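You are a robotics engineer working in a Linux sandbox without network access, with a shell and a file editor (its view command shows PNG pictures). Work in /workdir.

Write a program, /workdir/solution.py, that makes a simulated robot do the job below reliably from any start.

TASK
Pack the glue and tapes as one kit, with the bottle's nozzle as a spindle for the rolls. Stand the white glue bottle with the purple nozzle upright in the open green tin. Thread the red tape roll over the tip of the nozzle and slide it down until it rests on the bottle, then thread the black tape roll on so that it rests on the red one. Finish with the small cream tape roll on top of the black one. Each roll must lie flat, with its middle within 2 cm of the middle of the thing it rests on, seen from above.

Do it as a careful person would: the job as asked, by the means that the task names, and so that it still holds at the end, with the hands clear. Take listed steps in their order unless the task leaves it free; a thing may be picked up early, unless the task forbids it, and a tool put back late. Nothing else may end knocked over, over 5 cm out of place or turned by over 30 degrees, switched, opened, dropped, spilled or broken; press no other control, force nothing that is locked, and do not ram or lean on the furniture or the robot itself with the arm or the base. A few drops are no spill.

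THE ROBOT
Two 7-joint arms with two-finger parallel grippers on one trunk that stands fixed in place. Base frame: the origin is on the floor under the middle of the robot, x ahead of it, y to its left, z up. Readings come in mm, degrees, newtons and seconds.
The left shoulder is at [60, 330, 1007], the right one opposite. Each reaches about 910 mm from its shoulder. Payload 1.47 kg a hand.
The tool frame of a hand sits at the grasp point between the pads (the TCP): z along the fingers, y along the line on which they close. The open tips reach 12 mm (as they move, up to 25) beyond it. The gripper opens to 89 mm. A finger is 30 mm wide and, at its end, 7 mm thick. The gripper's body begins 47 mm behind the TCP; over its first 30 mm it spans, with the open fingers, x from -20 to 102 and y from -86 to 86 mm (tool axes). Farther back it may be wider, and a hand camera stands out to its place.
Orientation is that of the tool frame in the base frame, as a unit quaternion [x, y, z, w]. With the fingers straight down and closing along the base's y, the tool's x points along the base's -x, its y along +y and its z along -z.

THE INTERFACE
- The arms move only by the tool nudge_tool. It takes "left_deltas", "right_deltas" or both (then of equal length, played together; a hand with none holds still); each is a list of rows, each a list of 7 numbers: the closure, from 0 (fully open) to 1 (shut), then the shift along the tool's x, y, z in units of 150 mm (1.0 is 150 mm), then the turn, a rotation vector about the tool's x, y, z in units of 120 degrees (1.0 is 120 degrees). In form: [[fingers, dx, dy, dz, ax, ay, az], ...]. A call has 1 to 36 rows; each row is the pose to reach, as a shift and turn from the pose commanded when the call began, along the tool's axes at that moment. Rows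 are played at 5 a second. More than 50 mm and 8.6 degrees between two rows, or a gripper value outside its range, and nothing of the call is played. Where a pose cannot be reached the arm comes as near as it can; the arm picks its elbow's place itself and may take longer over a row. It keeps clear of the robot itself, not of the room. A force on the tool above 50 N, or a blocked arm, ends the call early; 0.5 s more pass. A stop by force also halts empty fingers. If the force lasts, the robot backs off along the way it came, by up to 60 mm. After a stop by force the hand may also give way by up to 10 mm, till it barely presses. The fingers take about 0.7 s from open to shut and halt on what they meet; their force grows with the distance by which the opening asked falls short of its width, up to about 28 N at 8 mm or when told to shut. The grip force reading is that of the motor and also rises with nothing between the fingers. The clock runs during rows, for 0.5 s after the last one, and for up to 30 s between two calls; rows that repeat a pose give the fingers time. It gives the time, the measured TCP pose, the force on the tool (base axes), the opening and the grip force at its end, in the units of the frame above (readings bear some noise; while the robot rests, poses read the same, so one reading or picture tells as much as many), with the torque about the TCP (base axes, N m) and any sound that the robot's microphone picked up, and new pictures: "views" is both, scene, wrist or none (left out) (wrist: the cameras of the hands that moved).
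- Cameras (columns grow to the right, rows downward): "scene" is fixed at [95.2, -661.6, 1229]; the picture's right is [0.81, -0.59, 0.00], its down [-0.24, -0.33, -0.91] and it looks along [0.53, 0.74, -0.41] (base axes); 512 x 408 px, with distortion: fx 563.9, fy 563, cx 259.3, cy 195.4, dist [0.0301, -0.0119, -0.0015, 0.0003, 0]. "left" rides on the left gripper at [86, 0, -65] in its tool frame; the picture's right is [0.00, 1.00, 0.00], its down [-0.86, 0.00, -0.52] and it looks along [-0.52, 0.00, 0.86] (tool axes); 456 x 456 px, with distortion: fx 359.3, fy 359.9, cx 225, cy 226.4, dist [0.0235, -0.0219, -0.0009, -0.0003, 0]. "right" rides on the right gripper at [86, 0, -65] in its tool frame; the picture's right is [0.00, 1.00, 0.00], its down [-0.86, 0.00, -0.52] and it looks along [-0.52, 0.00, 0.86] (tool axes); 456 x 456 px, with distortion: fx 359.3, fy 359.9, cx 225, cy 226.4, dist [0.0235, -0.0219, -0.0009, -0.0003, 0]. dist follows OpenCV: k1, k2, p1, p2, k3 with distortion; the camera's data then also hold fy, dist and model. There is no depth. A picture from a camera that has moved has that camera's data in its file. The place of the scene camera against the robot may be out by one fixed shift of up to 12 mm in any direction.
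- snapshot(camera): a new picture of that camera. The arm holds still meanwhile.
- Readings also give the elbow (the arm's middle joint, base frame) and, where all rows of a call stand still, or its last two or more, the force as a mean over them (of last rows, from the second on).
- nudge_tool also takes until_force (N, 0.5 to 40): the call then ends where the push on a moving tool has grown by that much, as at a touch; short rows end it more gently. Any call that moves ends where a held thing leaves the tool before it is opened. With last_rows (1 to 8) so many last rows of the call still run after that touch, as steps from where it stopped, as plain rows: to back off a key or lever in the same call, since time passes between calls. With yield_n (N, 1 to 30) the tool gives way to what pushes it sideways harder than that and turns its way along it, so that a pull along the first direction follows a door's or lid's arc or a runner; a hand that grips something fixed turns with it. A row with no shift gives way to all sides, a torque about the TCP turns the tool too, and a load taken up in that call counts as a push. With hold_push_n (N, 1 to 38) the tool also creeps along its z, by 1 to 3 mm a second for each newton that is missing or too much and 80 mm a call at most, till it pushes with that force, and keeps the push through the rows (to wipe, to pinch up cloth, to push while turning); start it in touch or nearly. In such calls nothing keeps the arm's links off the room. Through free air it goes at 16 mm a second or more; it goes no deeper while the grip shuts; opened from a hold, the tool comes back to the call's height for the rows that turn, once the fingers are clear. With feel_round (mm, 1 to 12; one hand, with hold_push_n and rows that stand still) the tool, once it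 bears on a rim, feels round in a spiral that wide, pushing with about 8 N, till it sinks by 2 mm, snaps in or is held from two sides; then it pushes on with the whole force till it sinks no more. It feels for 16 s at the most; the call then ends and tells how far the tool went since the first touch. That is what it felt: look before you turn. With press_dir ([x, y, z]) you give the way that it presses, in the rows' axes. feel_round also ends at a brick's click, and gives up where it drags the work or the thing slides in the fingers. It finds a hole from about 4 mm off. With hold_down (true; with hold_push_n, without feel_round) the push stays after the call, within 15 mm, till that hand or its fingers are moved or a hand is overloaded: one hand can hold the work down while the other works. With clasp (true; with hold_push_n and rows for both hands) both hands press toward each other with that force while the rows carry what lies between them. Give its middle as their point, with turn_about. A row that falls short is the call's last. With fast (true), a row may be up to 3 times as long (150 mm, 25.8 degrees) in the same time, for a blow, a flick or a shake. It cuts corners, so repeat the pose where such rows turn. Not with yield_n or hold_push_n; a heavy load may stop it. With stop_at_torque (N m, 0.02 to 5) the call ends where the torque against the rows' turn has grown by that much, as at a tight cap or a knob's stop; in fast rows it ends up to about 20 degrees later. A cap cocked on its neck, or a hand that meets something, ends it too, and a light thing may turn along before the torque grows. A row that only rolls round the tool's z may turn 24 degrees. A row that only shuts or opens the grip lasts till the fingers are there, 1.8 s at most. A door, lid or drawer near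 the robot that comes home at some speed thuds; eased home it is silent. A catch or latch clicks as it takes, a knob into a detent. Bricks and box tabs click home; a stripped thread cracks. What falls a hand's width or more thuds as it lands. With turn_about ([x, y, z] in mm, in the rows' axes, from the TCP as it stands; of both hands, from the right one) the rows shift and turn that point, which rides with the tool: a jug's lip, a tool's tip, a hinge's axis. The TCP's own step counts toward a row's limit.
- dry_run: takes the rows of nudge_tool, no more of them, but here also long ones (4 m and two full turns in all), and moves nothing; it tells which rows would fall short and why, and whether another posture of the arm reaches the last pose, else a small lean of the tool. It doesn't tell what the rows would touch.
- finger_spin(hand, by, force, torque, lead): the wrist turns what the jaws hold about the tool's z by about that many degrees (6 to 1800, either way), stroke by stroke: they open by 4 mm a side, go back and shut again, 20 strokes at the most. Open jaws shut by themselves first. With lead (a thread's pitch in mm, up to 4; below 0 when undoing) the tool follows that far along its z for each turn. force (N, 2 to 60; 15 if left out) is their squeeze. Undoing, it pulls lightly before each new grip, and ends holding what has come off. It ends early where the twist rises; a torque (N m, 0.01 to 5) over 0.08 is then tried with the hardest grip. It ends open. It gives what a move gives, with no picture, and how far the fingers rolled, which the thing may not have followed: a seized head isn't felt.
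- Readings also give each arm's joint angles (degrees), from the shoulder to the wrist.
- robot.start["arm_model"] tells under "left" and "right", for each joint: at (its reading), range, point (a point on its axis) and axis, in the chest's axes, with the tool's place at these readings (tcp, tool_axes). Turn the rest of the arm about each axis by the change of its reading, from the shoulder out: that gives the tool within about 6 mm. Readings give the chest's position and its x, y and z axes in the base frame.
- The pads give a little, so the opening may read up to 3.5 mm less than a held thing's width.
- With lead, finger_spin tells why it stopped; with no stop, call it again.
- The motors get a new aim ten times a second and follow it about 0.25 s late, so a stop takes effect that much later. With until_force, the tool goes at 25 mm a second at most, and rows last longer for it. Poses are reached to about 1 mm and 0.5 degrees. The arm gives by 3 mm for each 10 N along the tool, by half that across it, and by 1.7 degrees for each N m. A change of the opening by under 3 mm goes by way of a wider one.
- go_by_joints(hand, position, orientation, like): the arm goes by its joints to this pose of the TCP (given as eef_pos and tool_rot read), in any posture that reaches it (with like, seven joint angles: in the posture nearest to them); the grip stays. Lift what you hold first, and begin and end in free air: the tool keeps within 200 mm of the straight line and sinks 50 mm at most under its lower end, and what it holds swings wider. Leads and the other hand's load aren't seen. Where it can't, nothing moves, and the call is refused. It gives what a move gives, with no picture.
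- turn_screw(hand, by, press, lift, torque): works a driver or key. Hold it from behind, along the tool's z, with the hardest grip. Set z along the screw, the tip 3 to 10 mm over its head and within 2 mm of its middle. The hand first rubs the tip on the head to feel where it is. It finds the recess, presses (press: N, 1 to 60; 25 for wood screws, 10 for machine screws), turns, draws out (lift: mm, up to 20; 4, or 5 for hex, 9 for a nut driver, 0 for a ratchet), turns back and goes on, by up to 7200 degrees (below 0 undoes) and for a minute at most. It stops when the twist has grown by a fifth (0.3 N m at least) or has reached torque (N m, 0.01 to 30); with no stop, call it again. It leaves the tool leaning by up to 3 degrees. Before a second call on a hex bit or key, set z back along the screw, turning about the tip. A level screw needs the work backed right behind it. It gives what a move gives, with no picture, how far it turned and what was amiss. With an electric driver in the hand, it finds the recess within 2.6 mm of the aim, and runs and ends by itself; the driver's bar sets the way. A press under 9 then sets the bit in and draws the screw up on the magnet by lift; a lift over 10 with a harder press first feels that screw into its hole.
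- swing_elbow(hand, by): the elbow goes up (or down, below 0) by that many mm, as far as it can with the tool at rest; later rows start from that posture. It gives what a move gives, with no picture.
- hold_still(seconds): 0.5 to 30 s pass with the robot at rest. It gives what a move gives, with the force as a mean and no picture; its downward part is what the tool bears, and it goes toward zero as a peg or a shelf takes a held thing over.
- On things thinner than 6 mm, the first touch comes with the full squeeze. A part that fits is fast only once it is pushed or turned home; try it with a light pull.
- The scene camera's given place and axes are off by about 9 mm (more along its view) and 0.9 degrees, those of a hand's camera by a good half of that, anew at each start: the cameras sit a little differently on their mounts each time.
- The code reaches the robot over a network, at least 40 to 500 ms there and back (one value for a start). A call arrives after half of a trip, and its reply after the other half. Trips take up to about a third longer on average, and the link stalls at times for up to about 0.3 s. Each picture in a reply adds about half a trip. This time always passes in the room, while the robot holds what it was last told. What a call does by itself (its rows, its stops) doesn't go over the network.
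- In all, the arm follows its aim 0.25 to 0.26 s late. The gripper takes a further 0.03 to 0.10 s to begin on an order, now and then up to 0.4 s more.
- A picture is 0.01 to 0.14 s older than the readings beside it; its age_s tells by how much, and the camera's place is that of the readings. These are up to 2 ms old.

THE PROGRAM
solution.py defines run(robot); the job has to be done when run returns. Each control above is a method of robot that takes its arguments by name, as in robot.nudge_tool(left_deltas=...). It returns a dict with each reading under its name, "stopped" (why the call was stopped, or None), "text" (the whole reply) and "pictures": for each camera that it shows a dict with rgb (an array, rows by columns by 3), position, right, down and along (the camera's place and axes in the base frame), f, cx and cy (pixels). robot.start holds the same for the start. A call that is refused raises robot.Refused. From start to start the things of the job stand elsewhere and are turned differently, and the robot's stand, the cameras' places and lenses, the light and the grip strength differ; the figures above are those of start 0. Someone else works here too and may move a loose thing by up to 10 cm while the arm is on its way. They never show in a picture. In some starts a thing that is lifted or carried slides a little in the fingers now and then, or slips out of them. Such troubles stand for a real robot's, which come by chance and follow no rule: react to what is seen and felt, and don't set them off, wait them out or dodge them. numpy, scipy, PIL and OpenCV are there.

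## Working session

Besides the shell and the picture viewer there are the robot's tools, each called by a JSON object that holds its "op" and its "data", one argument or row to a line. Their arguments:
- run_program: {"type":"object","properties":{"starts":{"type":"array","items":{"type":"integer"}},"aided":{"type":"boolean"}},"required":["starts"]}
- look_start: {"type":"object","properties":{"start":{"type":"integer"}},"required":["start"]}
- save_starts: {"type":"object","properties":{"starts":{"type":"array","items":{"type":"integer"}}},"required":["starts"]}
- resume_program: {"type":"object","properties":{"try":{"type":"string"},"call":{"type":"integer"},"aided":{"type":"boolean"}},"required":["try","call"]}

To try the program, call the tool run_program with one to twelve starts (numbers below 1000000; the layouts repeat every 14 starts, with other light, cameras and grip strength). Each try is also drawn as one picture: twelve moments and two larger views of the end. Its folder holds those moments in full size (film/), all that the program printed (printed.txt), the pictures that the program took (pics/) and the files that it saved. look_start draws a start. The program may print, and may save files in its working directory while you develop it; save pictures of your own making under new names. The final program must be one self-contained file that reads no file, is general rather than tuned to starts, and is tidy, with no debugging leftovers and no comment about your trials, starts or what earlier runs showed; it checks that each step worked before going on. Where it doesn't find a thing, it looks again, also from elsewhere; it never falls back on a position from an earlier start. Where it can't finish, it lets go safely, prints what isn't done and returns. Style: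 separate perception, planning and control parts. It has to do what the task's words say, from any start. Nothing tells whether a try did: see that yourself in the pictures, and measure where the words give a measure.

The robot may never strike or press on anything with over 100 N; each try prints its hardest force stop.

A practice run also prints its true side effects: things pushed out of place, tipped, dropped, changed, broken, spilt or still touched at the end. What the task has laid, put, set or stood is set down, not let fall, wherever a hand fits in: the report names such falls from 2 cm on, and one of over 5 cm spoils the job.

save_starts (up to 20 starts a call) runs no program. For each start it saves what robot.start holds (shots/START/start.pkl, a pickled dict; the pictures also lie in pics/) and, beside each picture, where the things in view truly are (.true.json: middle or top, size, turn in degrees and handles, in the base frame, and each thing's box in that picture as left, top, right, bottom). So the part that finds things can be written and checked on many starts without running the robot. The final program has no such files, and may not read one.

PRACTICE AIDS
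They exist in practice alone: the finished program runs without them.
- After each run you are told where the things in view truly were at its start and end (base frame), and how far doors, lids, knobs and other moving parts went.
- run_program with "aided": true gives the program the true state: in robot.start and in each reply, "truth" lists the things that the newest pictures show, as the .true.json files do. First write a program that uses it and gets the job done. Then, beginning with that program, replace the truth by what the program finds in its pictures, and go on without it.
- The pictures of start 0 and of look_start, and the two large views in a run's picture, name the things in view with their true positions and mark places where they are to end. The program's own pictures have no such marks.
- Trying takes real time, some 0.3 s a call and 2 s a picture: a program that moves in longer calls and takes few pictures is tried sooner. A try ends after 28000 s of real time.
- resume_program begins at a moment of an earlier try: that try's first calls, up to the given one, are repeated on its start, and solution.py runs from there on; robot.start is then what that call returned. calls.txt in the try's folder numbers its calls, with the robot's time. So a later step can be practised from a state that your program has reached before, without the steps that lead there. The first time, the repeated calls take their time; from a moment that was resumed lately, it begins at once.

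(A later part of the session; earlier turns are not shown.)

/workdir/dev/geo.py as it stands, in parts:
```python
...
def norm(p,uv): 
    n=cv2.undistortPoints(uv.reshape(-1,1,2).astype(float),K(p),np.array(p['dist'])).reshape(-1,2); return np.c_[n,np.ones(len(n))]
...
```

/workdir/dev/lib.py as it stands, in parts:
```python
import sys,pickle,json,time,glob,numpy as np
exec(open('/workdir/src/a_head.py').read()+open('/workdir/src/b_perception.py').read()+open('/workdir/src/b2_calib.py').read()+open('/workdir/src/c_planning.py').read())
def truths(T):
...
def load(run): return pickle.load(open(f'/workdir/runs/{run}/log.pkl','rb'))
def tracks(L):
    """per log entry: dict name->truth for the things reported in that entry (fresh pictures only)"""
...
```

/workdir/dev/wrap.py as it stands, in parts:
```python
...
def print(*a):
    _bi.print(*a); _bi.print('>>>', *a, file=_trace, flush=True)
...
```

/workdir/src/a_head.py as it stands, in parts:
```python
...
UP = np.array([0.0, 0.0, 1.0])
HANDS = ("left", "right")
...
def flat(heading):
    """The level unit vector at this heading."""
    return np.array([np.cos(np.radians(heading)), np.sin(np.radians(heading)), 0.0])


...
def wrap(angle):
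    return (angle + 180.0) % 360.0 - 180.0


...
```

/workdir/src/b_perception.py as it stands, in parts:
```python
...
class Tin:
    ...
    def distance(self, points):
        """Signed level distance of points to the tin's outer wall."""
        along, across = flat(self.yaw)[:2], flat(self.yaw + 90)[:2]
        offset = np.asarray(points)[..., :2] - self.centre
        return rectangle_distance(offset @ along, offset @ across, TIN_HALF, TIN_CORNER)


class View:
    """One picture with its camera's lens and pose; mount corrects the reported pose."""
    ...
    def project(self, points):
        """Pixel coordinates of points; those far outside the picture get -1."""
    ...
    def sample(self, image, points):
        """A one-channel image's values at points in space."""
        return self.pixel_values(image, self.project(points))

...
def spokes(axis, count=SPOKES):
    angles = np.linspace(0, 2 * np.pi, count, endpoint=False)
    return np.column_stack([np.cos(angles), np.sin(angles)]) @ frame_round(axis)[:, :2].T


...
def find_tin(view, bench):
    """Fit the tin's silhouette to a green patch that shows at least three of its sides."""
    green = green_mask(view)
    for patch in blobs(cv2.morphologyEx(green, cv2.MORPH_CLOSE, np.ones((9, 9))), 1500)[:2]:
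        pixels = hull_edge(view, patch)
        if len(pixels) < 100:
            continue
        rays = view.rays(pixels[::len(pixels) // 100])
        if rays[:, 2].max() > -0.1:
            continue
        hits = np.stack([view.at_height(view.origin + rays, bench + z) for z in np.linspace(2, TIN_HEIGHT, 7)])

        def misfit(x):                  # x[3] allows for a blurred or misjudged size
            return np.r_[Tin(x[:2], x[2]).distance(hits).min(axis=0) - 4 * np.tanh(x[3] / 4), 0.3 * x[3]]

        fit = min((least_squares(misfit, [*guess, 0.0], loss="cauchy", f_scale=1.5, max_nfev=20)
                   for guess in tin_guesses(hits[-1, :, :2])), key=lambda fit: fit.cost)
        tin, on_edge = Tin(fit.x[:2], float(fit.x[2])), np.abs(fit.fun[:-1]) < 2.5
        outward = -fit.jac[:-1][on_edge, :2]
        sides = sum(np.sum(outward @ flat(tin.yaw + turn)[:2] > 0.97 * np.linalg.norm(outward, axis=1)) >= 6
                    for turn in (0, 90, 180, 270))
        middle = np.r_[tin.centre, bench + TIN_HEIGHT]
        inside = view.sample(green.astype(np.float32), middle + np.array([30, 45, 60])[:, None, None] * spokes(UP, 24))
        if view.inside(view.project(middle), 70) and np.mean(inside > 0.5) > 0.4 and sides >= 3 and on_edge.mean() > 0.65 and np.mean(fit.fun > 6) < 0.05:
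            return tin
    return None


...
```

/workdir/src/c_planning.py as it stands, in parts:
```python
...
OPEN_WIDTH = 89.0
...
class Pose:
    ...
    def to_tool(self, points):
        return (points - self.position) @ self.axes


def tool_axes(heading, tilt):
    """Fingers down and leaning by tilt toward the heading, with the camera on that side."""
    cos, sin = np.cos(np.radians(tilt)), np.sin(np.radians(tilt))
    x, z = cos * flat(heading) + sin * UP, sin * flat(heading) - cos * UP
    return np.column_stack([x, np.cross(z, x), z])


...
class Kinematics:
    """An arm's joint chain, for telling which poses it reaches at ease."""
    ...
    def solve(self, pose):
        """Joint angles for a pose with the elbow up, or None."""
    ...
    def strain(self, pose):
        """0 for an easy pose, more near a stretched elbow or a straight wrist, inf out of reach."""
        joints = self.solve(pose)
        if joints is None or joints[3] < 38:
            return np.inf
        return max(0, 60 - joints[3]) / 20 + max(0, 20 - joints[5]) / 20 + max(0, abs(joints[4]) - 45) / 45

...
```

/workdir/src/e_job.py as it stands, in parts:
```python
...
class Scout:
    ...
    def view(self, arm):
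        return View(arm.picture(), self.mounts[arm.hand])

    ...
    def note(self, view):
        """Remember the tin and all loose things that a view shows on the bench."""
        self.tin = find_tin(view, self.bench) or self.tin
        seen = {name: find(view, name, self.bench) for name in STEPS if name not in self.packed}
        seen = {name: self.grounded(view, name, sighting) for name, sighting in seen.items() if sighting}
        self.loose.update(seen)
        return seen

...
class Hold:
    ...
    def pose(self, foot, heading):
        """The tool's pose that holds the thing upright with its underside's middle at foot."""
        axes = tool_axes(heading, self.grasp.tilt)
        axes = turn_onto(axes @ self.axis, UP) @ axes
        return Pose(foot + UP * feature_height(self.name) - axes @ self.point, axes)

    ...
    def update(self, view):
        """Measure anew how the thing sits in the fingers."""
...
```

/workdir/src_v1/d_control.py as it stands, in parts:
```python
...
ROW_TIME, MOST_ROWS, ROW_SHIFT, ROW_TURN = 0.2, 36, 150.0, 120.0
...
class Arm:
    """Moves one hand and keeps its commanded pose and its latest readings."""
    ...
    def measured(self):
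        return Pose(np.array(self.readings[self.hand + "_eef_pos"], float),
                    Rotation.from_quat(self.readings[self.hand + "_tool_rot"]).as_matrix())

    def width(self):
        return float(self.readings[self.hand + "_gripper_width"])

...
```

View /workdir/viz/a.png

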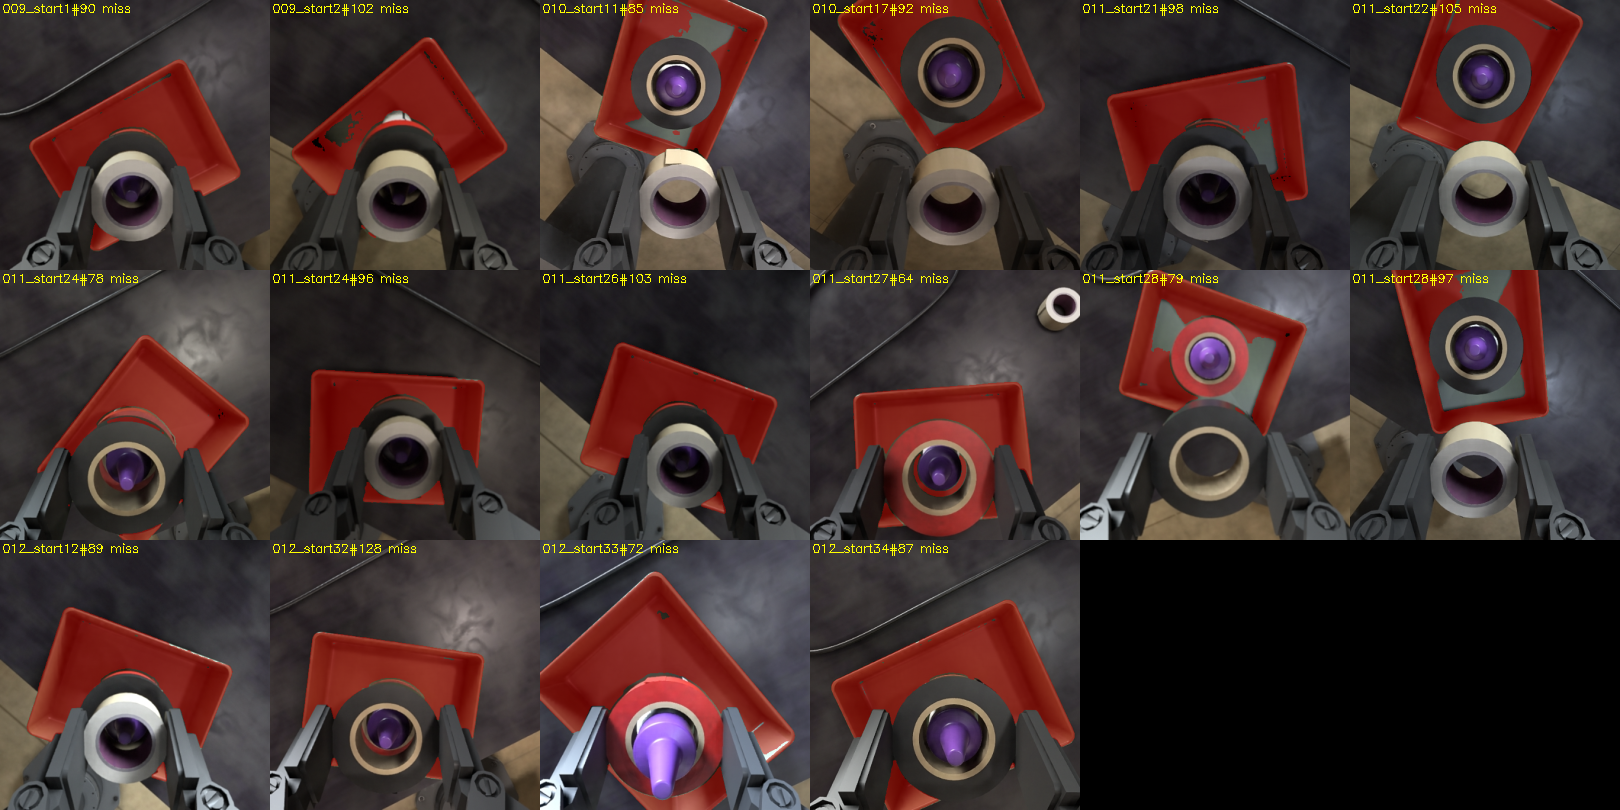

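```bash
cd /workdir; python - <<'E'
s=open('/workdir/src/b_perception.py').read()
s=s.replace('''        inside = view.sample(green.astype(np.float32), middle + np.array([30, 45, 60])[:, None, None] * spokes(UP, 24))
        if view.inside(view.project(middle), 70) and np.mean(inside > 0.5) > 0.4 and sides''','''        probes = middle + np.array([45, 60, 75, 90])[:, None, None] * spokes(UP, 36)
        inside = view.sample(green.astype(np.float32), probes[tin.distance(probes) < -3])
        if view.inside(view.project(middle), 70) and np.mean(inside > 0.5) > 0.3 and sides''')
open('/workdir/src/b_perception.py','w').write(s)
E
cat > dev/drop.py <<'E'

# ---- practice only: let one thing fall on purpose to exercise the recoveries ----
import sys as _sys
_play0 = Arm._play
_drop = {}
def _play(self, poses, look, **options):
    if not _drop:
        rng = np.random.default_rng(int(abs(self.robot.start['left_eef_pos'][0] * 1000 + self.robot.start['right_eef_pos'][1] * 77)) + SEED)
        _drop.update(name=rng.choice(NAMES), phase=rng.choice(PHASES), u=rng.uniform(), done=False)
    f, names, job = _sys._getframe(), [], None
    while f:
        names.append(f.f_code.co_name)
        if isinstance(f.f_locals.get('self'), Job): job = f.f_locals['self']
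        f = f.f_back
    if not _drop['done'] and job and job.hold and job.hold.name == _drop['name'] and len(poses) > 2:
        phase = 'carry' if 'aim' in names and 'rise' not in names else 'lower' if 'lower' in names else 'over' if 'thread' in names and 'aim' not in names else None
        if phase == _drop['phase'] or (phase == 'carry' and _drop['name'] == 'bottle'):
            end = poses[-1].position
            reach = (45 + 90 * _drop['u'] if _drop['name'] == 'bottle' else 90 * _drop['u']) if phase == 'carry' else np.linalg.norm(poses[0].position - end) * _drop['u']
            k = next(i for i, p in enumerate(poses) if np.linalg.norm(p.position - end) <= reach)
            _drop['done'] = True
            opened = max(0.0, 1 - (self.width() + 12) / OPEN_WIDTH)
            rows = [[self.closure if i < k else opened, *(self.pose.to_tool(p.position) / ROW_SHIFT), *(Rotation.from_matrix(self.pose.axes.T @ p.axes).as_rotvec(degrees=True) / ROW_TURN)] for i, p in enumerate(poses[:k + 3])]
            self.readings = self.robot.nudge_tool(**{self.hand + '_deltas': np.array(rows).tolist()})
            self.readings = self.robot.nudge_tool(**{self.hand + '_deltas': [[1.0] + [0.0] * 6]}, views='both')
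            tr = [(x['name'][:3], x['centre'], x.get('tilt')) for x in self.readings.get('truth') or [] if 'centre' in x and x['name'] in ('glue bottle', 'insulating tape', 'paper tape roll', 'battery tin')]
            note('DROPPED', _drop['name'], phase, round(reach), tr)
            if STOP: raise SystemExit
            self.pose = self.measured(); self.readings = {**self.readings, 'stopped': 'the held thing left the tool'}
            return False
    return _play0(self, poses, look, **options)
Arm._play = _play
_run1 = run
def run(robot):
    try: _run1(robot)
    except SystemExit: pass
E
cat > build.sh <<'E'
#!/bin/bash
cd /workdir
cat src/a_head.py src/b_perception.py src/b2_calib.py src/c_planning.py src/d_control.py src/e_job.py > solution.py
if [ "$1" = dev ] || [ "$1" = drop ]; then cat dev/wrap.py >> solution.py; else sed -i '/# DEV$/d' solution.py; fi
if [ "$1" = drop ]; then echo "$2" >> solution.py; cat dev/drop.py >> solution.py; fi
python -c "import ast;ast.parse(open('solution.py').read())" && wc -l solution.py
E
./build.sh drop "SEED=0; STOP=True; NAMES=['bottle','bottle','red','red','black','cream']; PHASES=['carry','carry','carry','over']"
```

```text
1381 solution.py
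```

{"op": "run_program", "data": {
  "starts": [0,1,2,3,4,5,6,7,8,9,10,11],
  "aided": true
}}

```text
start 0: the program ran to its end; ended at 251 s after 99 calls; force stops 0; side effects: paper tape was dropped, not set down; picture: runs/013_start0/film.png
truly, at the start (base frame, mm): glue bottle middle [535.0, -128.0, 820.0], turned -100.0 degrees; battery tin top [597.0, 68.0, 754.0], turned 46.0 degrees; insulating tape middle [617.0, 265.0, 759.0], turned 96.0 degrees; insulating tape middle [733.0, 253.0, 759.0], turned 41.0 degrees; paper tape roll middle [610.0, -310.0, 760.0], turned 150.0 degrees; battery tin middle [597.0, 68.0, 775.0], turned 46.0 degrees
truly, at the end (base frame, mm): glue bottle middle [597.0, 68.0, 824.0], turned -87.0 degrees; battery tin top [597.0, 68.0, 754.0], turned 46.0 degrees; insulating tape middle [597.0, 68.0, 845.0], turned 77.0 degrees; insulating tape middle [599.0, 68.0, 864.0], turned 13.0 degrees; paper tape roll middle [523.0, -73.0, 760.0], turned 45.0 degrees; battery tin middle [597.0, 68.0, 775.0], turned 46.0 degrees; data cable middle [776.0, -62.0, 753.0]; usb plug middle [823.0, -12.0, 754.0], turned 17.0 degrees; round data plug middle [842.0, 182.0, 771.0], turned -14.0 degrees; anticlockwise propeller middle [739.0, 685.0, 980.0], turned -90.0 degrees; front left motor middle [739.0, 685.0, 948.0], turned to 0.0 degrees (shut 0.0, open 360.0); pitch stick middle [928.0, 225.0, 822.0], turned to 0.0 degrees (shut 0.0, open 24.0)
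truly, parts that move: transmitter power switch slides from 0 (shut) to 8 (open) mm: 0 at the start, 0 to 0 on the way, 0 at the end; roll trim slider slides from -8 (shut) to 8 (open) mm: -0 at the start, -0 to -0 on the way, -0 at the end; pitch stick turns from 0 (shut) to 24 (open) degrees: 0 at the start, 0 to 0 on the way, 0 at the end; yaw trim slider slides from -8 (shut) to 8 (open) mm: -0 at the start, -0 to -0 on the way, -0 at the end; pitch trim slider slides from -8 (shut) to 8 (open) mm: -0 at the start, -0 to -0 on the way, -0 at the end; roll gimbal turns from 0 (shut) to 24 (open) degrees: -0 at the start, -0 to -0 on the way, -0 at the end; throttle stick turns from -24 (shut) to 24 (open) degrees: -24 at the start, -24 to -24 on the way, -24 at the end; throttle trim slider slides from -8 (shut) to 8 (open) mm: -0 at the start, -0 to -0 on the way, -0 at the end

start 1: the program ran to its end; ended at 150 s after 53 calls; force stops 0; side effects: tape red was dropped, not set down; picture: runs/013_start1/film.png
truly, at the start (base frame, mm): glue bottle middle [490.0, -40.0, 820.0], turned 35.0 degrees; battery tin top [620.0, 20.0, 754.0], turned -90.0 degrees; insulating tape middle [711.0, 336.0, 759.0], turned 84.0 degrees; insulating tape middle [547.0, 154.0, 759.0], turned 94.0 degrees; paper tape roll middle [514.0, 39.0, 760.0], turned -171.0 degrees; battery tin middle [620.0, 20.0, 775.0], turned -90.0 degrees; anticlockwise propeller middle [739.0, 685.0, 980.0], turned -90.0 degrees; earphone splitter middle [766.0, 424.0, 753.0], turned 165.0 degrees
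truly, at the end (base frame, mm): glue bottle middle [621.0, 19.0, 824.0], turned 34.0 degrees; battery tin top [620.0, 20.0, 754.0], turned -90.0 degrees; insulating tape middle [631.0, 145.0, 759.0], turned 55.0 degrees; insulating tape middle [547.0, 154.0, 759.0], turned 94.0 degrees; paper tape roll middle [514.0, 39.0, 760.0], turned -171.0 degrees; battery tin middle [620.0, 20.0, 775.0], turned -90.0 degrees; data cable middle [776.0, -62.0, 753.0]; usb plug middle [823.0, -12.0, 754.0], turned 17.0 degrees; transmitter power switch middle [846.0, 239.0, 810.0], slid to 0.0 (shut 0.0, open 8.0); roll trim slider middle [895.0, 233.0, 813.0], slid to -0.0 (shut -8.0, open 8.0); pitch stick middle [928.0, 225.0, 822.0], turned to 0.0 degrees (shut 0.0, open 24.0); roll gimbal middle [928.0, 225.0, 798.0], turned to -0.0 degrees (shut 0.0, open 24.0); pitch trim slider middle [936.0, 257.0, 813.0], slid to -0.0 (shut -8.0, open 8.0); right channel knob middle [957.0, 223.0, 816.0], turned to 0.0 degrees (shut 0.0, open 270.0); bind button middle [882.0, 337.0, 807.0], slid to -0.0 (shut 0.0, open 2.0); radio transmitter middle [928.0, 277.0, 779.0], turned -14.0 degrees
truly, parts that move: transmitter power switch slides from 0 (shut) to 8 (open) mm: 0 at the start, 0 to 0 on the way, 0 at the end; roll trim slider slides from -8 (shut) to 8 (open) mm: -0 at the start, -0 to -0 on the way, -0 at the end; bind button slides from 0 (shut) to 2 (open) mm: -0 at the start, -0 to -0 on the way, -0 at the end; front right motor turns from 0 (shut) to 360 (open) degrees: -0 at the start, -0 to -0 on the way, -0 at the end; pitch stick turns from 0 (shut) to 24 (open) degrees: 0 at the start, 0 to 0 on the way, 0 at the end; yaw trim slider slides from -8 (shut) to 8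 (open) mm: -0 at the start, -0 to -0 on the way, -0 at the end; pitch trim slider slides from -8 (shut) to 8 (open) mm: -0 at the start, -0 to -0 on the way, -0 at the end; sprung minus contact slides from 0 (shut) to 5 (open) mm: -0 at the start, -0 to -0 on the way, -0 at the end

start 2: the program ran to its end; ended at 150 s after 53 calls; force stops 0; side effects: tape red tipped; tape red was dropped, not set down; picture: runs/013_start2/film.png
truly, at the start (base frame, mm): glue bottle middle [695.0, -245.0, 820.0], turned -152.0 degrees; battery tin top [582.0, 17.0, 754.0], turned -19.0 degrees; insulating tape middle [649.0, 161.0, 759.0], turned 13.0 degrees; insulating tape middle [542.0, 185.0, 759.0], turned 24.0 degrees; paper tape roll middle [534.0, -112.0, 760.0], turned -95.0 degrees; battery tin middle [582.0, 17.0, 775.0], turned -19.0 degrees
truly, at the end (base frame, mm): glue bottle middle [584.0, 17.0, 824.0], turned -125.0 degrees; battery tin top [582.0, 17.0, 754.0], turned -19.0 degrees; insulating tape middle [536.0, 29.0, 784.0], turned 135.0 degrees; insulating tape middle [542.0, 185.0, 759.0], turned 24.0 degrees; paper tape roll middle [534.0, -112.0, 760.0], turned -95.0 degrees; battery tin middle [582.0, 17.0, 775.0], turned -19.0 degrees; data cable middle [826.0, -62.0, 753.0]; usb plug middle [873.0, -12.0, 754.0], turned 17.0 degrees; round data plug middle [892.0, 182.0, 771.0], turned -14.0 degrees; transmitter power switch middle [896.0, 239.0, 810.0], slid to 0.0 (shut 0.0, open 8.0)
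truly, parts that move: transmitter power switch slides from 0 (shut) to 8 (open) mm: 0 at the start, 0 to 0 on the way, 0 at the end; roll trim slider slides from -8 (shut) to 8 (open) mm: -0 at the start, -0 to -0 on the way, -0 at the end; bind button slides from 0 (shut) to 2 (open) mm: -0 at the start, -0 to -0 on the way, -0 at the end; pitch stick turns from 0 (shut) to 24 (open) degrees: 0 at the start, 0 to 0 on the way, 0 at the end; yaw trim slider slides from -8 (shut) to 8 (open) mm: -0 at the start, -0 to -0 on the way, -0 at the end; roll gimbal turns from 0 (shut) to 24 (open) degrees: -0 at the start, -0 to -0 on the way, -0 at the end

start 3: the program ran to its end; ended at 138 s after 44 calls; force stops 0; side effects: tape red tipped; tape red was dropped, not set down; picture: runs/013_start3/film.png
truly, at the start (base frame, mm): glue bottle middle [688.0, -200.0, 820.0], turned -25.0 degrees; battery tin top [574.0, 137.0, 754.0], turned 73.0 degrees; insulating tape middle [725.0, 217.0, 759.0], turned -143.0 degrees; insulating tape middle [615.0, 481.0, 759.0], turned 59.0 degrees; paper tape roll middle [553.0, -222.0, 760.0], turned -76.0 degrees; battery tin middle [574.0, 137.0, 775.0], turned 73.0 degrees
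truly, at the end (base frame, mm): glue bottle middle [575.0, 139.0, 824.0], turned 6.0 degrees; battery tin top [574.0, 137.0, 754.0], turned 73.0 degrees; insulating tape middle [539.0, 165.0, 785.0], turned -101.0 degrees; insulating tape middle [615.0, 481.0, 759.0], turned 59.0 degrees; paper tape roll middle [553.0, -222.0, 760.0], turned -76.0 degrees; battery tin middle [574.0, 137.0, 775.0], turned 73.0 degrees; data cable middle [826.0, -12.0, 753.0]; usb plug middle [873.0, 38.0, 754.0], turned 17.0 degrees; transmitter power switch middle [896.0, 289.0, 810.0], slid to 0.0 (shut 0.0, open 8.0); roll trim slider middle [945.0, 283.0, 813.0], slid to -0.0 (shut -8.0, open 8.0); pitch stick middle [978.0, 275.0, 822.0], turned to 0.0 degrees (shut 0.0, open 24.0)
truly, parts that move: transmitter power switch slides from 0 (shut) to 8 (open) mm: 0 at the start, 0 to 0 on the way, 0 at the end; roll trim slider slides from -8 (shut) to 8 (open) mm: -0 at the start, -0 to -0 on the way, -0 at the end; pitch stick turns from 0 (shut) to 24 (open) degrees: 0 at the start, 0 to 0 on the way, 0 at the end; roll gimbal turns from 0 (shut) to 24 (open) degrees: -0 at the start, -0 to -0 on the way, -0 at the end; pitch trim slider slides from -8 (shut) to 8 (open) mm: -0 at the start, -0 to -0 on the way, -0 at the end; right channel knob turns from 0 (shut) to 270 (open) degrees: 0 at the start, 0 to 0 on the way, 0 at the end; antenna turns from 0 (shut) to 90 (open) degrees: 0 at the start, 0 to 0 on the way, 0 at the end; front right motor turns from 0 (shut) to 360 (open) degrees: -0 at the start, -0 to -0 on the way, -0 at the end

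start 4: the program ran to its end; ended at 240 s after 88 calls; force stops 0; side effects: none; picture: runs/013_start4/film.png
truly, at the start (base frame, mm): glue bottle middle [715.0, -363.0, 820.0], turned -178.0 degrees; battery tin top [666.0, 21.0, 754.0], turned -125.0 degrees; insulating tape middle [671.0, 258.0, 759.0], turned 140.0 degrees; insulating tape middle [862.0, 298.0, 759.0], turned -89.0 degrees; paper tape roll middle [698.0, -278.0, 760.0], turned 83.0 degrees; battery tin middle [666.0, 21.0, 775.0], turned -125.0 degrees
truly, at the end (base frame, mm): glue bottle middle [667.0, 21.0, 824.0], turned -144.0 degrees; battery tin top [666.0, 21.0, 754.0], turned -125.0 degrees; insulating tape middle [667.0, 21.0, 844.0], turned 120.0 degrees; insulating tape middle [669.0, 22.0, 863.0], turned -113.0 degrees; paper tape roll middle [663.0, 21.0, 883.0], turned 102.0 degrees; battery tin middle [666.0, 21.0, 775.0], turned -125.0 degrees; data cable middle [876.0, -62.0, 753.0]; usb plug middle [923.0, -12.0, 754.0], turned 17.0 degrees; transmitter power switch middle [946.0, 239.0, 810.0], slid to 0.0 (shut 0.0, open 8.0); roll trim slider middle [995.0, 233.0, 813.0], slid to -0.0 (shut -8.0, open 8.0); pitch stick middle [1028.0, 225.0, 822.0], turned to 0.0 degrees (shut 0.0, open 24.0); roll gimbal middle [1028.0, 225.0, 798.0], turned to -0.0 degrees (shut 0.0, open 24.0)
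truly, parts that move: transmitter power switch slides from 0 (shut) to 8 (open) mm: 0 at the start, 0 to 0 on the way, 0 at the end; bind button slides from 0 (shut) to 2 (open) mm: -0 at the start, -0 to -0 on the way, -0 at the end; roll trim slider slides from -8 (shut) to 8 (open) mm: -0 at the start, -0 to -0 on the way, -0 at the end; pitch stick turns from 0 (shut) to 24 (open) degrees: 0 at the start, 0 to 0 on the way, 0 at the end; pitch trim slider slides from -8 (shut) to 8 (open) mm: -0 at the start, -0 to -0 on the way, -0 at the end; throttle trim slider slides from -8 (shut) to 8 (open) mm: -0 at the start, -0 to -0 on the way, -0 at the end; roll gimbal turns from 0 (shut) to 24 (open) degrees: -0 at the start, -0 to -0 on the way, -0 at the end; right channel knob turns from 0 (shut) to 270 (open) degrees: 0 at the start, 0 to 0 on the way, 0 at the end

start 5: the program ran to its end; ended at 1064 s after 433 calls; force stops 0; side effects: glue bottle tipped; picture: runs/013_start5/film.png
truly, at the start (base frame, mm): glue bottle middle [640.0, -120.0, 820.0], turned 93.0 degrees; battery tin top [645.0, 33.0, 754.0], turned 15.0 degrees; insulating tape middle [788.0, 250.0, 759.0], turned 110.0 degrees; insulating tape middle [613.0, 321.0, 759.0], turned -153.0 degrees; paper tape roll middle [725.0, -306.0, 760.0], turned -112.0 degrees; battery tin middle [645.0, 33.0, 775.0], turned 15.0 degrees
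truly, at the end (base frame, mm): glue bottle middle [673.0, -185.0, 776.0], turned 14.0 degrees; battery tin top [645.0, 33.0, 754.0], turned 15.0 degrees; insulating tape middle [788.0, 250.0, 759.0], turned 110.0 degrees; insulating tape middle [613.0, 321.0, 759.0], turned -153.0 degrees; paper tape roll middle [725.0, -306.0, 760.0], turned -112.0 degrees
truly, parts that move: transmitter power switch slides from 0 (shut) to 8 (open) mm: 0 at the start, 0 to 0 on the way, 0 at the end; roll trim slider slides from -8 (shut) to 8 (open) mm: -0 at the start, -0 to -0 on the way, -0 at the end; pitch stick turns from 0 (shut) to 24 (open) degrees: 0 at the start, 0 to 0 on the way, 0 at the end; front left motor turns from 0 (shut) to 360 (open) degrees: 0 at the start, 0 to 0 on the way, 0 at the end; right channel knob turns from 0 (shut) to 270 (open) degrees: 0 at the start, 0 to 0 on the way, 0 at the end; antenna turns from 0 (shut) to 90 (open) degrees: 0 at the start, 0 to 0 on the way, 0 at the end; left channel knob turns from 0 (shut) to 270 (open) degrees: 0 at the start, 0 to 0 on the way, 0 at the end; sprung minus contact slides from 0 (shut) to 5 (open) mm: -0 at the start, -0 to -0 on the way, -0 at the end
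While standing the glue bottle in the tin: the bottle one is not between the fingers.
While standing the glue bottle in the tin: not all things are to be seen.
While standing the glue bottle in the tin: not all things are to be seen.
While standing the glue bottle in the tin: not all things are to be seen.
While standing the glue bottle in the tin: not all things are to be seen.
While standing the glue bottle in the tin: not all things are to be seen.
While standing the glue bottle in the tin: not all things are to be seen.
While standing the glue bottle in the tin: not all things are to be seen.
While standing the glue bottle in the tin: not all things are to be seen.
While standing the glue bottle in the tin: not all things are to be seen.
While standing the glue bottle in the tin: not all things are to be seen.
While standing the glue bottle in the tin: not all things are to be seen.
Not done: standing the glue bottle in the tin.
Not done: threading the red roll onto the bottle.
Not done: threading the black roll onto the red one.
Not done: laying the cream roll on the black one.

start 6: the program ran to its end; ended at 163 s after 52 calls; force stops 0; side effects: tape red was dropped, not set down; picture: runs/013_start6/film.png
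truly, at the start (base frame, mm): glue bottle middle [803.0, -406.0, 820.0], turned 103.0 degrees; battery tin top [720.0, 20.0, 754.0], turned -90.0 degrees; insulating tape middle [596.0, 106.0, 759.0], turned -110.0 degrees; insulating tape middle [858.0, 306.0, 759.0], turned 62.0 degrees; paper tape roll middle [570.0, -190.0, 760.0], turned 6.0 degrees
truly, at the end (base frame, mm): glue bottle middle [720.0, 21.0, 824.0], turned 137.0 degrees; battery tin top [720.0, 20.0, 754.0], turned -90.0 degrees; insulating tape middle [614.0, 81.0, 759.0], turned -133.0 degrees; insulating tape middle [858.0, 306.0, 759.0], turned 62.0 degrees; paper tape roll middle [570.0, -190.0, 760.0], turned 6.0 degrees; battery tin middle [720.0, 20.0, 775.0], turned -90.0 degrees; data cable middle [876.0, -62.0, 753.0]; usb plug middle [923.0, -12.0, 754.0], turned 17.0 degrees; transmitter power switch middle [946.0, 239.0, 810.0], slid to 0.0 (shut 0.0, open 8.0); roll trim slider middle [995.0, 233.0, 813.0], slid to -0.0 (shut -8.0, open 8.0); pitch stick middle [1028.0, 225.0, 822.0], turned to 0.0 degrees (shut 0.0, open 24.0); roll gimbal middle [1028.0, 225.0, 798.0], turned to -0.0 degrees (shut 0.0, open 24.0); pitch trim slider middle [1036.0, 257.0, 813.0], slid to -0.0 (shut -8.0, open 8.0); right channel knob middle [1057.0, 223.0, 816.0], turned to 0.0 degrees (shut 0.0, open 270.0); radio transmitter middle [1028.0, 277.0, 779.0], turned -14.0 degrees; bind button middle [982.0, 337.0, 807.0], slid to -0.0 (shut 0.0, open 2.0)
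truly, parts that move: transmitter power switch slides from 0 (shut) to 8 (open) mm: 0 at the start, 0 to 0 on the way, 0 at the end; roll trim slider slides from -8 (shut) to 8 (open) mm: -0 at the start, -0 to -0 on the way, -0 at the end; bind button slides from 0 (shut) to 2 (open) mm: -0 at the start, -0 to -0 on the way, -0 at the end; pitch stick turns from 0 (shut) to 24 (open) degrees: 0 at the start, 0 to 0 on the way, 0 at the end; roll gimbal turns from 0 (shut) to 24 (open) degrees: -0 at the start, -0 to -0 on the way, -0 at the end; pitch trim slider slides from -8 (shut) to 8 (open) mm: -0 at the start, -0 to -0 on the way, -0 at the end; yaw trim slider slides from -8 (shut) to 8 (open) mm: -0 at the start, -0 to -0 on the way, -0 at the end; sprung minus contact slides from 0 (shut) to 5 (open) mm: -0 at the start, -0 to -0 on the way, -0 at the end

start 7: the program ran to its end; ended at 224 s after 93 calls; force stops 0; side effects: paper tape was dropped, not set down; picture: runs/013_start7/film.png
truly, at the start (base frame, mm): glue bottle middle [706.0, -168.0, 820.0], turned 56.0 degrees; battery tin top [685.0, 24.0, 754.0], turned 130.0 degrees; insulating tape middle [605.0, 352.0, 759.0], turned -69.0 degrees; insulating tape middle [719.0, 455.0, 759.0], turned 11.0 degrees; paper tape roll middle [673.0, -317.0, 760.0], turned 163.0 degrees; battery tin middle [685.0, 24.0, 775.0], turned 130.0 degrees
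truly, at the end (base frame, mm): glue bottle middle [686.0, 24.0, 824.0], turned 72.0 degrees; battery tin top [685.0, 24.0, 754.0], turned 130.0 degrees; insulating tape middle [686.0, 24.0, 845.0], turned -98.0 degrees; insulating tape middle [686.0, 25.0, 864.0], turned -26.0 degrees; paper tape roll middle [664.0, -103.0, 770.0], turned 98.0 degrees; battery tin middle [685.0, 24.0, 775.0], turned 130.0 degrees; data cable middle [876.0, -62.0, 753.0]
truly, parts that move: transmitter power switch slides from 0 (shut) to 8 (open) mm: 0 at the start, 0 to 0 on the way, 0 at the end

start 8: the program ran to its end; ended at 187 s after 69 calls; force stops 0; side effects: tape black tipped; tape black was dropped, not set down; picture: runs/013_start8/film.png
truly, at the start (base frame, mm): glue bottle middle [608.0, -388.0, 820.0], turned 176.0 degrees; battery tin top [532.0, -96.0, 754.0], turned -178.0 degrees; insulating tape middle [495.0, 66.0, 759.0], turned 18.0 degrees; insulating tape middle [642.0, 119.0, 759.0], turned -129.0 degrees; paper tape roll middle [582.0, -308.0, 760.0], turned -130.0 degrees; battery tin middle [532.0, -96.0, 775.0], turned -178.0 degrees
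truly, at the end (base frame, mm): glue bottle middle [533.0, -97.0, 824.0], turned -152.0 degrees; battery tin top [532.0, -96.0, 754.0], turned -178.0 degrees; insulating tape middle [533.0, -98.0, 845.0], turned 6.0 degrees; insulating tape middle [516.0, 21.0, 759.0], turned 147.0 degrees; paper tape roll middle [582.0, -308.0, 760.0], turned -130.0 degrees; battery tin middle [532.0, -96.0, 775.0], turned -178.0 degrees; data cable middle [776.0, -112.0, 753.0]
truly, parts that move: transmitter power switch slides from 0 (shut) to 8 (open) mm: 0 at the start, 0 to 0 on the way, 0 at the end; roll trim slider slides from -8 (shut) to 8 (open) mm: -0 at the start, -0 to -0 on the way, -0 at the end; yaw trim slider slides from -8 (shut) to 8 (open) mm: -0 at the start, -0 to -0 on the way, -0 at the end; pitch stick turns from 0 (shut) to 24 (open) degrees: 0 at the start, 0 to 0 on the way, 0 at the end; pitch trim slider slides from -8 (shut) to 8 (open) mm: -0 at the start, -0 to -0 on the way, -0 at the end; throttle stick turns from -24 (shut) to 24 (open) degrees: -24 at the start, -24 to -24 on the way, -24 at the end; throttle trim slider slides from -8 (shut) to 8 (open) mm: -0 at the start, -0 to -0 on the way, -0 at the end; roll gimbal turns from 0 (shut) to 24 (open) degrees: -0 at the start, -0 to -0 on the way, -0 at the end

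start 9: the program ran to its end; ended at 108 s after 35 calls; force stops 0; side effects: glue bottle was dropped, not set down; picture: runs/013_start9/film.png
truly, at the start (base frame, mm): glue bottle middle [626.0, -53.0, 820.0], turned 173.0 degrees; battery tin top [713.0, 91.0, 754.0], turned 90.0 degrees; insulating tape middle [648.0, 357.0, 759.0], turned 65.0 degrees; insulating tape middle [615.0, 246.0, 759.0], turned -137.0 degrees; paper tape roll middle [653.0, -151.0, 760.0], turned -136.0 degrees; battery tin middle [713.0, 91.0, 775.0], turned 90.0 degrees
truly, at the end (base frame, mm): glue bottle middle [647.0, -21.0, 820.0], turned -178.0 degrees; battery tin top [713.0, 91.0, 754.0], turned 90.0 degrees; insulating tape middle [648.0, 357.0, 759.0], turned 65.0 degrees; insulating tape middle [615.0, 246.0, 759.0], turned -137.0 degrees; paper tape roll middle [653.0, -151.0, 760.0], turned -136.0 degrees; battery tin middle [713.0, 91.0, 775.0], turned 90.0 degrees; data cable middle [876.0, -62.0, 753.0]; usb plug middle [923.0, -12.0, 754.0], turned 17.0 degrees; earphone splitter middle [866.0, 424.0, 753.0], turned 165.0 degrees

start 10: the program ran to its end; ended at 181 s after 69 calls; force stops 0; side effects: tape black was dropped, not set down; picture: runs/013_start10/film.png
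truly, at the start (base frame, mm): glue bottle middle [827.0, -253.0, 820.0], turned -6.0 degrees; battery tin top [674.0, 28.0, 754.0], turned 117.0 degrees; insulating tape middle [720.0, 222.0, 759.0], turned 12.0 degrees; insulating tape middle [723.0, 428.0, 759.0], turned -92.0 degrees; paper tape roll middle [759.0, -270.0, 760.0], turned -166.0 degrees
truly, at the end (base frame, mm): glue bottle middle [675.0, 26.0, 824.0], turned 19.0 degrees; insulating tape middle [674.0, 26.0, 845.0], turned -5.0 degrees; insulating tape middle [637.0, 103.0, 809.0], turned -128.0 degrees; paper tape roll middle [759.0, -270.0, 760.0], turned -166.0 degrees; battery tin middle [674.0, 28.0, 775.0], turned 117.0 degrees; data cable middle [876.0, -12.0, 753.0]; usb plug middle [923.0, 38.0, 754.0], turned 17.0 degrees
truly, parts that move: transmitter power switch slides from 0 (shut) to 8 (open) mm: 0 at the start, 0 to 0 on the way, 0 at the end; roll trim slider slides from -8 (shut) to 8 (open) mm: -0 at the start, -0 to -0 on the way, -0 at the end; bind button slides from 0 (shut) to 2 (open) mm: -0 at the start, -0 to -0 on the way, -0 at the end; pitch stick turns from 0 (shut) to 24 (open) degrees: 0 at the start, 0 to 0 on the way, 0 at the end; yaw trim slider slides from -8 (shut) to 8 (open) mm: -0 at the start, -0 to -0 on the way, -0 at the end; pitch trim slider slides from -8 (shut) to 8 (open) mm: -0 at the start, -0 to -0 on the way, -0 at the end; roll gimbal turns from 0 (shut) to 24 (open) degrees: -0 at the start, -0 to -0 on the way, -0 at the end; throttle trim slider slides from -8 (shut) to 8 (open) mm: -0 at the start, -0 to -0 on the way, -0 at the end

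start 11: the program ran to its end; ended at 153 s after 51 calls; force stops 0; side effects: tape red tipped; tape red was dropped, not set down; picture: runs/013_start11/film.png
truly, at the start (base frame, mm): glue bottle middle [668.0, -79.0, 820.0], turned -65.0 degrees; battery tin top [525.0, 64.0, 754.0], turned 20.0 degrees; insulating tape middle [580.0, 314.0, 759.0], turned 139.0 degrees; insulating tape middle [640.0, 454.0, 759.0], turned -107.0 degrees; paper tape roll middle [594.0, -70.0, 760.0], turned 28.0 degrees; battery tin middle [525.0, 64.0, 775.0], turned 20.0 degrees
truly, at the end (base frame, mm): glue bottle middle [526.0, 64.0, 824.0], turned -47.0 degrees; battery tin top [525.0, 64.0, 754.0], turned 20.0 degrees; insulating tape middle [471.0, 68.0, 785.0], turned -141.0 degrees; insulating tape middle [640.0, 454.0, 759.0], turned -107.0 degrees; paper tape roll middle [594.0, -70.0, 760.0], turned 28.0 degrees; battery tin middle [525.0, 64.0, 775.0], turned 20.0 degrees; data cable middle [776.0, -12.0, 753.0]; usb plug middle [823.0, 38.0, 754.0], turned 17.0 degrees; round data plug middle [842.0, 232.0, 771.0], turned -14.0 degrees
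truly, parts that move: transmitter power switch slides from 0 (shut) to 8 (open) mm: 0 at the start, 0 to 0 on the way, 0 at the end; roll trim slider slides from -8 (shut) to 8 (open) mm: -0 at the start, -0 to -0 on the way, -0 at the end; roll gimbal turns from 0 (shut) to 24 (open) degrees: -0 at the start, -0 to -0 on the way, -0 at the end; yaw trim slider slides from -8 (shut) to 8 (open) mm: -0 at the start, -0 to -0 on the way, -0 at the end; bind button slides from 0 (shut) to 2 (open) mm: -0 at the start, -0 to -0 on the way, -0 at the end; sprung minus contact slides from 0 (shut) to 5 (open) mm: -0 at the start, -0 to -0 on the way, -0 at the end
```

```bash
cd /workdir; for s in 0 1 2 3 4 5 6 7 8 9 10 11; do echo -n "$s "; grep DROPPED runs/013_start$s/trace.txt | sed 's/\.0//g' | cut -c12-200; done; echo; grep -n -m1 -B6 -A2 "not between" runs/013_start5/trace.txt | cut -c1-170; python - <<'E'
exec(open('dev/lib.py').read())
ims=[]
for s in (2,3,7,8,10,11,4):
    L=load(f'013_start{s}'); e=L[-1]
    p=e['pictures'][e['hand']]; ims.append(cv2.resize(np.ascontiguousarray(p['rgb'][...,::-1]),(400,400),interpolation=cv2.INTER_AREA))
L=load('013_start5')
for e,d in tracks(L):
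    if 'bottle' in d and d['bottle']['tilt']>20 and e['pictures']:
        v=View(list(e['pictures'].values())[0])
        if v.inside(v.project(np.array(d['bottle']['centre'])),110): print(e['n'],d['bottle']); ims.append(cv2.resize(v.rgb[...,::-1].astype(np.uint8),(400,400))); break
cv2.imwrite('viz/a.png',np.vstack([np.hstack(ims[:4]),np.hstack(ims[4:8])]))
E
```

```text
0  cream carry 89 [('glu', [597, 68, 824], 0), ('ins', [597, 68, 845], 0), ('ins', [599, 68, 864], 0), ('pap', [523, -73, 760], 180), ('bat', [597, 68, 775], 0)]
1  red carry 90 [('glu', [621, 19, 824], 0), ('ins', [631, 145, 759], 0), ('ins', [547, 154, 759], 0), ('pap', [514, 39, 760], 0), ('bat', [620, 20, 775], 0)]
2  red carry 6 [('glu', [584, 17, 824], 0), ('ins', [536, 29, 784], 90), ('ins', [542, 185, 759], 0), ('pap', [534, -112, 760], 0), ('bat', [582, 17, 775], 0)]
3  red over 20 [('glu', [575, 139, 824], 0), ('ins', [539, 165, 785], 90), ('ins', [615, 481, 759], 0), ('pap', [553, -222, 760], 0), ('bat', [574, 137, 775], 0)]
4  cream over 7 [('glu', [667, 21, 824], 0), ('ins', [667, 21, 844], 0), ('ins', [669, 22, 863], 0), ('pap', [663, 21, 883], 0), ('bat', [666, 21, 775], 0)]
5 6  red carry 52 [('glu', [720, 21, 824], 0), ('ins', [614, 81, 759], 0), ('ins', [858, 306, 759], 0), ('pap', [570, -190, 760], 0), ('bat', [720, 20, 775], 0)]
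7  cream carry 73 [('glu', [686, 24, 824], 0), ('ins', [686, 24, 845], 0), ('ins', [686, 25, 864], 0), ('pap', [664, -103, 770], 90), ('bat', [685, 24, 775], 0)]
8  black carry 31 [('glu', [533, -97, 824], 0), ('ins', [533, -98, 845], 1), ('ins', [516, 21, 759], 180), ('pap', [582, -308, 760], 0), ('bat', [532, -96, 775], 0)]
9  bottle carry 109 [('glu', [647, -21, 820], 0), ('ins', [648, 357, 759], 0), ('ins', [615, 246, 759], 0), ('pap', [653, -151, 760], 0), ('bat', [713, 91, 775], 0)]
10  black carry 48 [('glu', [675, 26, 824], 0), ('ins', [674, 26, 845], 1), ('ins', [637, 103, 809], 0), ('pap', [759, -270, 760], 0), ('bat', [674, 28, 775], 0)]
11  red carry 28 [('glu', [526, 64, 824], 0), ('ins', [471, 68, 785], 90), ('ins', [640, 454, 759], 0), ('pap', [594, -70, 760], 0), ('bat', [525, 64, 775], 0)]

41-#32 pick/set_opening r t115.8 [634, -123, 872] w29.5 Fz0.8
42-      T glu [640, -121, 820] t1 | ins [788, 250, 759] t0 | ins [613, 321, 759] t0 | pap [725, -306, 760] t0 | bat [645, 33, 775] t0
43-#33 pick r t117.7 [635, -122, 942] w29.5 Fz-1.2 pic
44-      T glu [640, -120, 889] t1 | ins [788, 250, 759] t0 | ins [613, 321, 759] t0 | pap [725, -306, 760] t0 | bat [645, 33, 775] t0
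45-#34 aim/carry r t120.3 [642, 29, 942] w0.1 Fz0.1 STOP stopped in row 6 (right hand): the held thing left the tool; the comma pic
46-      T glu [673, -185, 776] t90 | ins [788, 250, 759] t0 | ins [613, 321, 759] t0 | pap [725, -306, 760] t0 | bat [645, 33, 775] t0
47:>>> While standing the glue bottle in the tin: the bottle one is not between the fingers.
48-#35 let_go/set_opening r t121.9 [641, 29, 941] w51.9 Fz0.5
49-#36 park/lift r t123.9 [640, 31, 1000] w51.9 Fz0.7
42 {'name': 'glue bottle', 'centre': [673.0, -185.0, 776.0], 'size': [53.0, 34.0, 140.0], 'yaw': 14.0, 'tilt': 90, 'foot_top_z': [748.0, 804.0]}
```

View /workdir/viz/a.png

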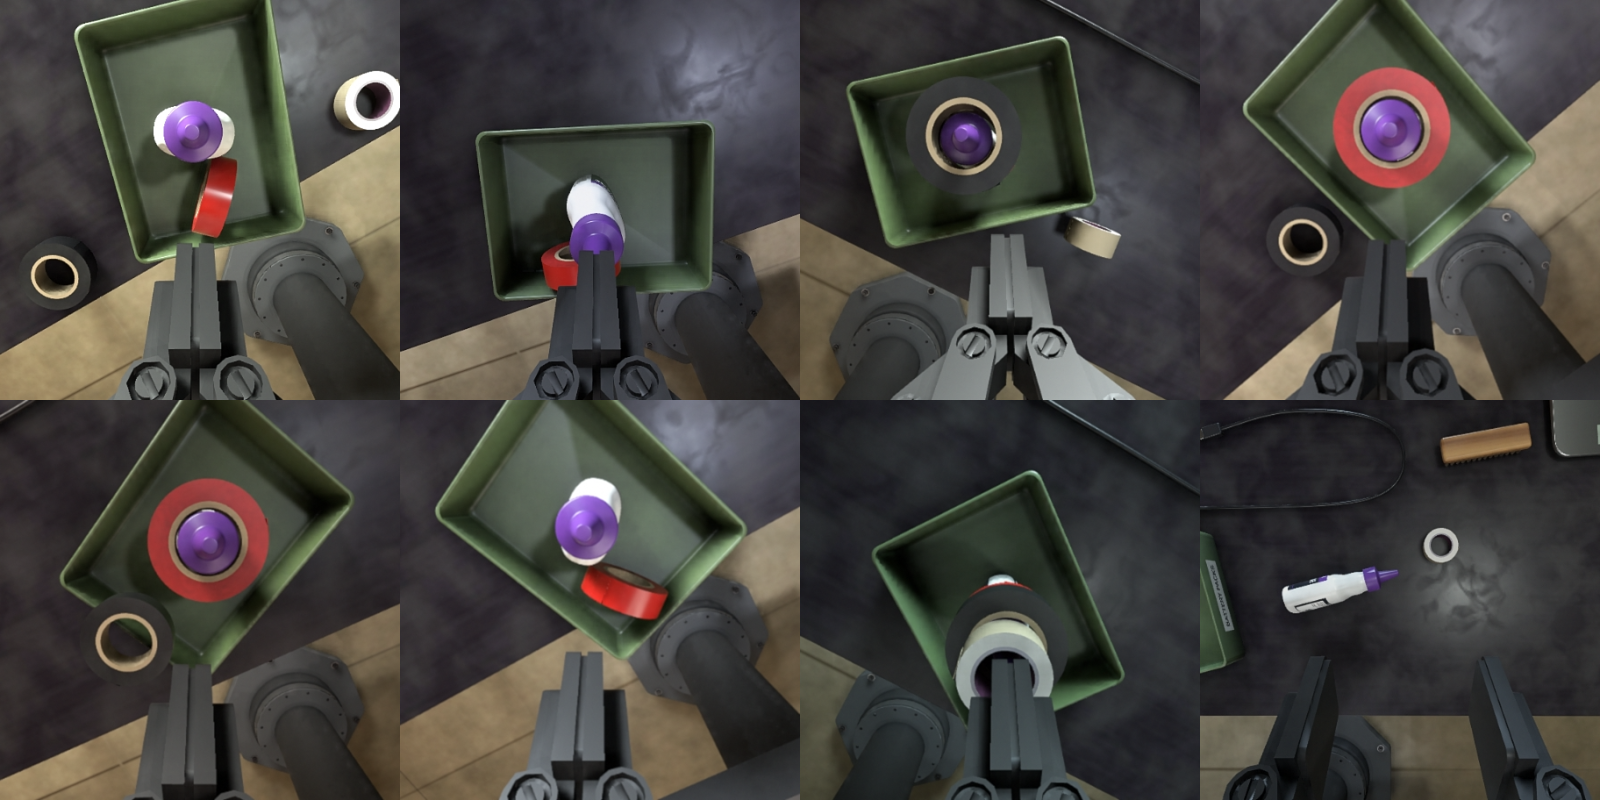

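```bash
cd /workdir; cat > dev/t_cov.py <<'E'
exec(open('dev/lib.py').read())
S=pickle.load(open('shots/0/start.pkl','rb')); K={h:Kinematics(S,h) for h in HANDS}
print(K['left'].limits.tolist())
k=K['right']
print('set-down: rows tilt, cols distance; j6/strain')
for t in (50,60,70,80,90):
    print(t,[(lambda p:(lambda j:None if j is None else (round(j[3]),round(j[5]),round(k.strain(p),1)))(k.solve(p)))(Pose(np.array([60+d,-330,z]),tool_axes(0,t))) for z in (855,1000) for d in (450,600,750)])
print('lying bottle: least usable |t|')
for x,y in ((500,-100),(600,-400),(650,-150),(700,50),(750,-300),(820,-400),(820,-200),(850,0)):
    row=[]
    for az in range(0,360,30):
        A=flat(az); best='--'
        for t in (55,60,65,70,80,90,-45,-55,-65):
            H=-UP; c,s=np.cos(np.radians(t)),np.sin(np.radians(t)); z=s*H-c*A; xx=c*H+s*A
            if t<0: H=UP; z=s*H-c*A; xx=c*H+s*A
            ax=np.column_stack([xx,np.cross(z,xx),z])
            if any(max(K[h].strain(Pose(np.array([x,y,zz]),ax)) for zz in (775,900))<9 for h in HANDS): best=t; break
        row.append(best)
    print((x,y),row)
E
python dev/t_cov.py
```

```text
[[-175.0, 175.0], [-116.0, 118.0], [-175.0, 175.0], [-3.0, 181.0], [-175.0, 175.0], [-95.0, 178.0], [-175.0, 175.0]]
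set-down: rows tilt, cols distance; j6/strain
50 [(165, -44, np.float64(3.2)), (135, -30, np.float64(2.5)), (98, -13, np.float64(1.6)), (162, -6, np.float64(1.3)), (133, -7, np.float64(1.3)), (97, 4, np.float64(0.8))]
60 [(165, -66, np.float64(4.3)), (136, -47, np.float64(3.4)), (101, -29, np.float64(2.4)), (167, -26, np.float64(2.3)), (138, -25, np.float64(2.2)), (102, -13, np.float64(1.6))]
70 [None, (134, -64, np.float64(4.2)), (99, -43, np.float64(3.2)), None, (140, -43, np.float64(3.1)), (105, -29, np.float64(2.4))]
80 [None, (130, -78, np.float64(4.9)), (95, -56, np.float64(3.8)), (169, -72, np.float64(4.6)), (139, -60, np.float64(4.0)), (104, -44, np.float64(3.2))]
90 [None, None, (87, -66, np.float64(4.3)), None, (136, -75, np.float64(4.8)), (100, -57, np.float64(3.8))]
lying bottle: least usable |t|
(500, -100) [55, 55, 55, 55, 55, 55, 55, 55, 55, 55, 55, 55]
(600, -400) [55, 55, 55, 55, 55, 55, -45, 55, 55, 55, 55, 55]
(650, -150) [70, 80, 65, 55, 55, 55, 55, 60, 55, 55, 55, 65]
(700, 50) [90, 90, 80, 55, 55, 55, 55, 55, 55, 55, 90, 90]
(750, -300) [90, 90, 90, 60, 55, 55, -45, 55, 55, 55, 90, 90]
(820, -400) ['--', '--', '--', '--', 55, 55, -45, 55, -45, '--', '--', '--']
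(820, -200) ['--', '--', '--', '--', '--', 55, 55, 55, 55, '--', '--', '--']
(850, 0) ['--', '--', '--', '--', '--', -45, '--', -45, '--', '--', '--', '--']
```

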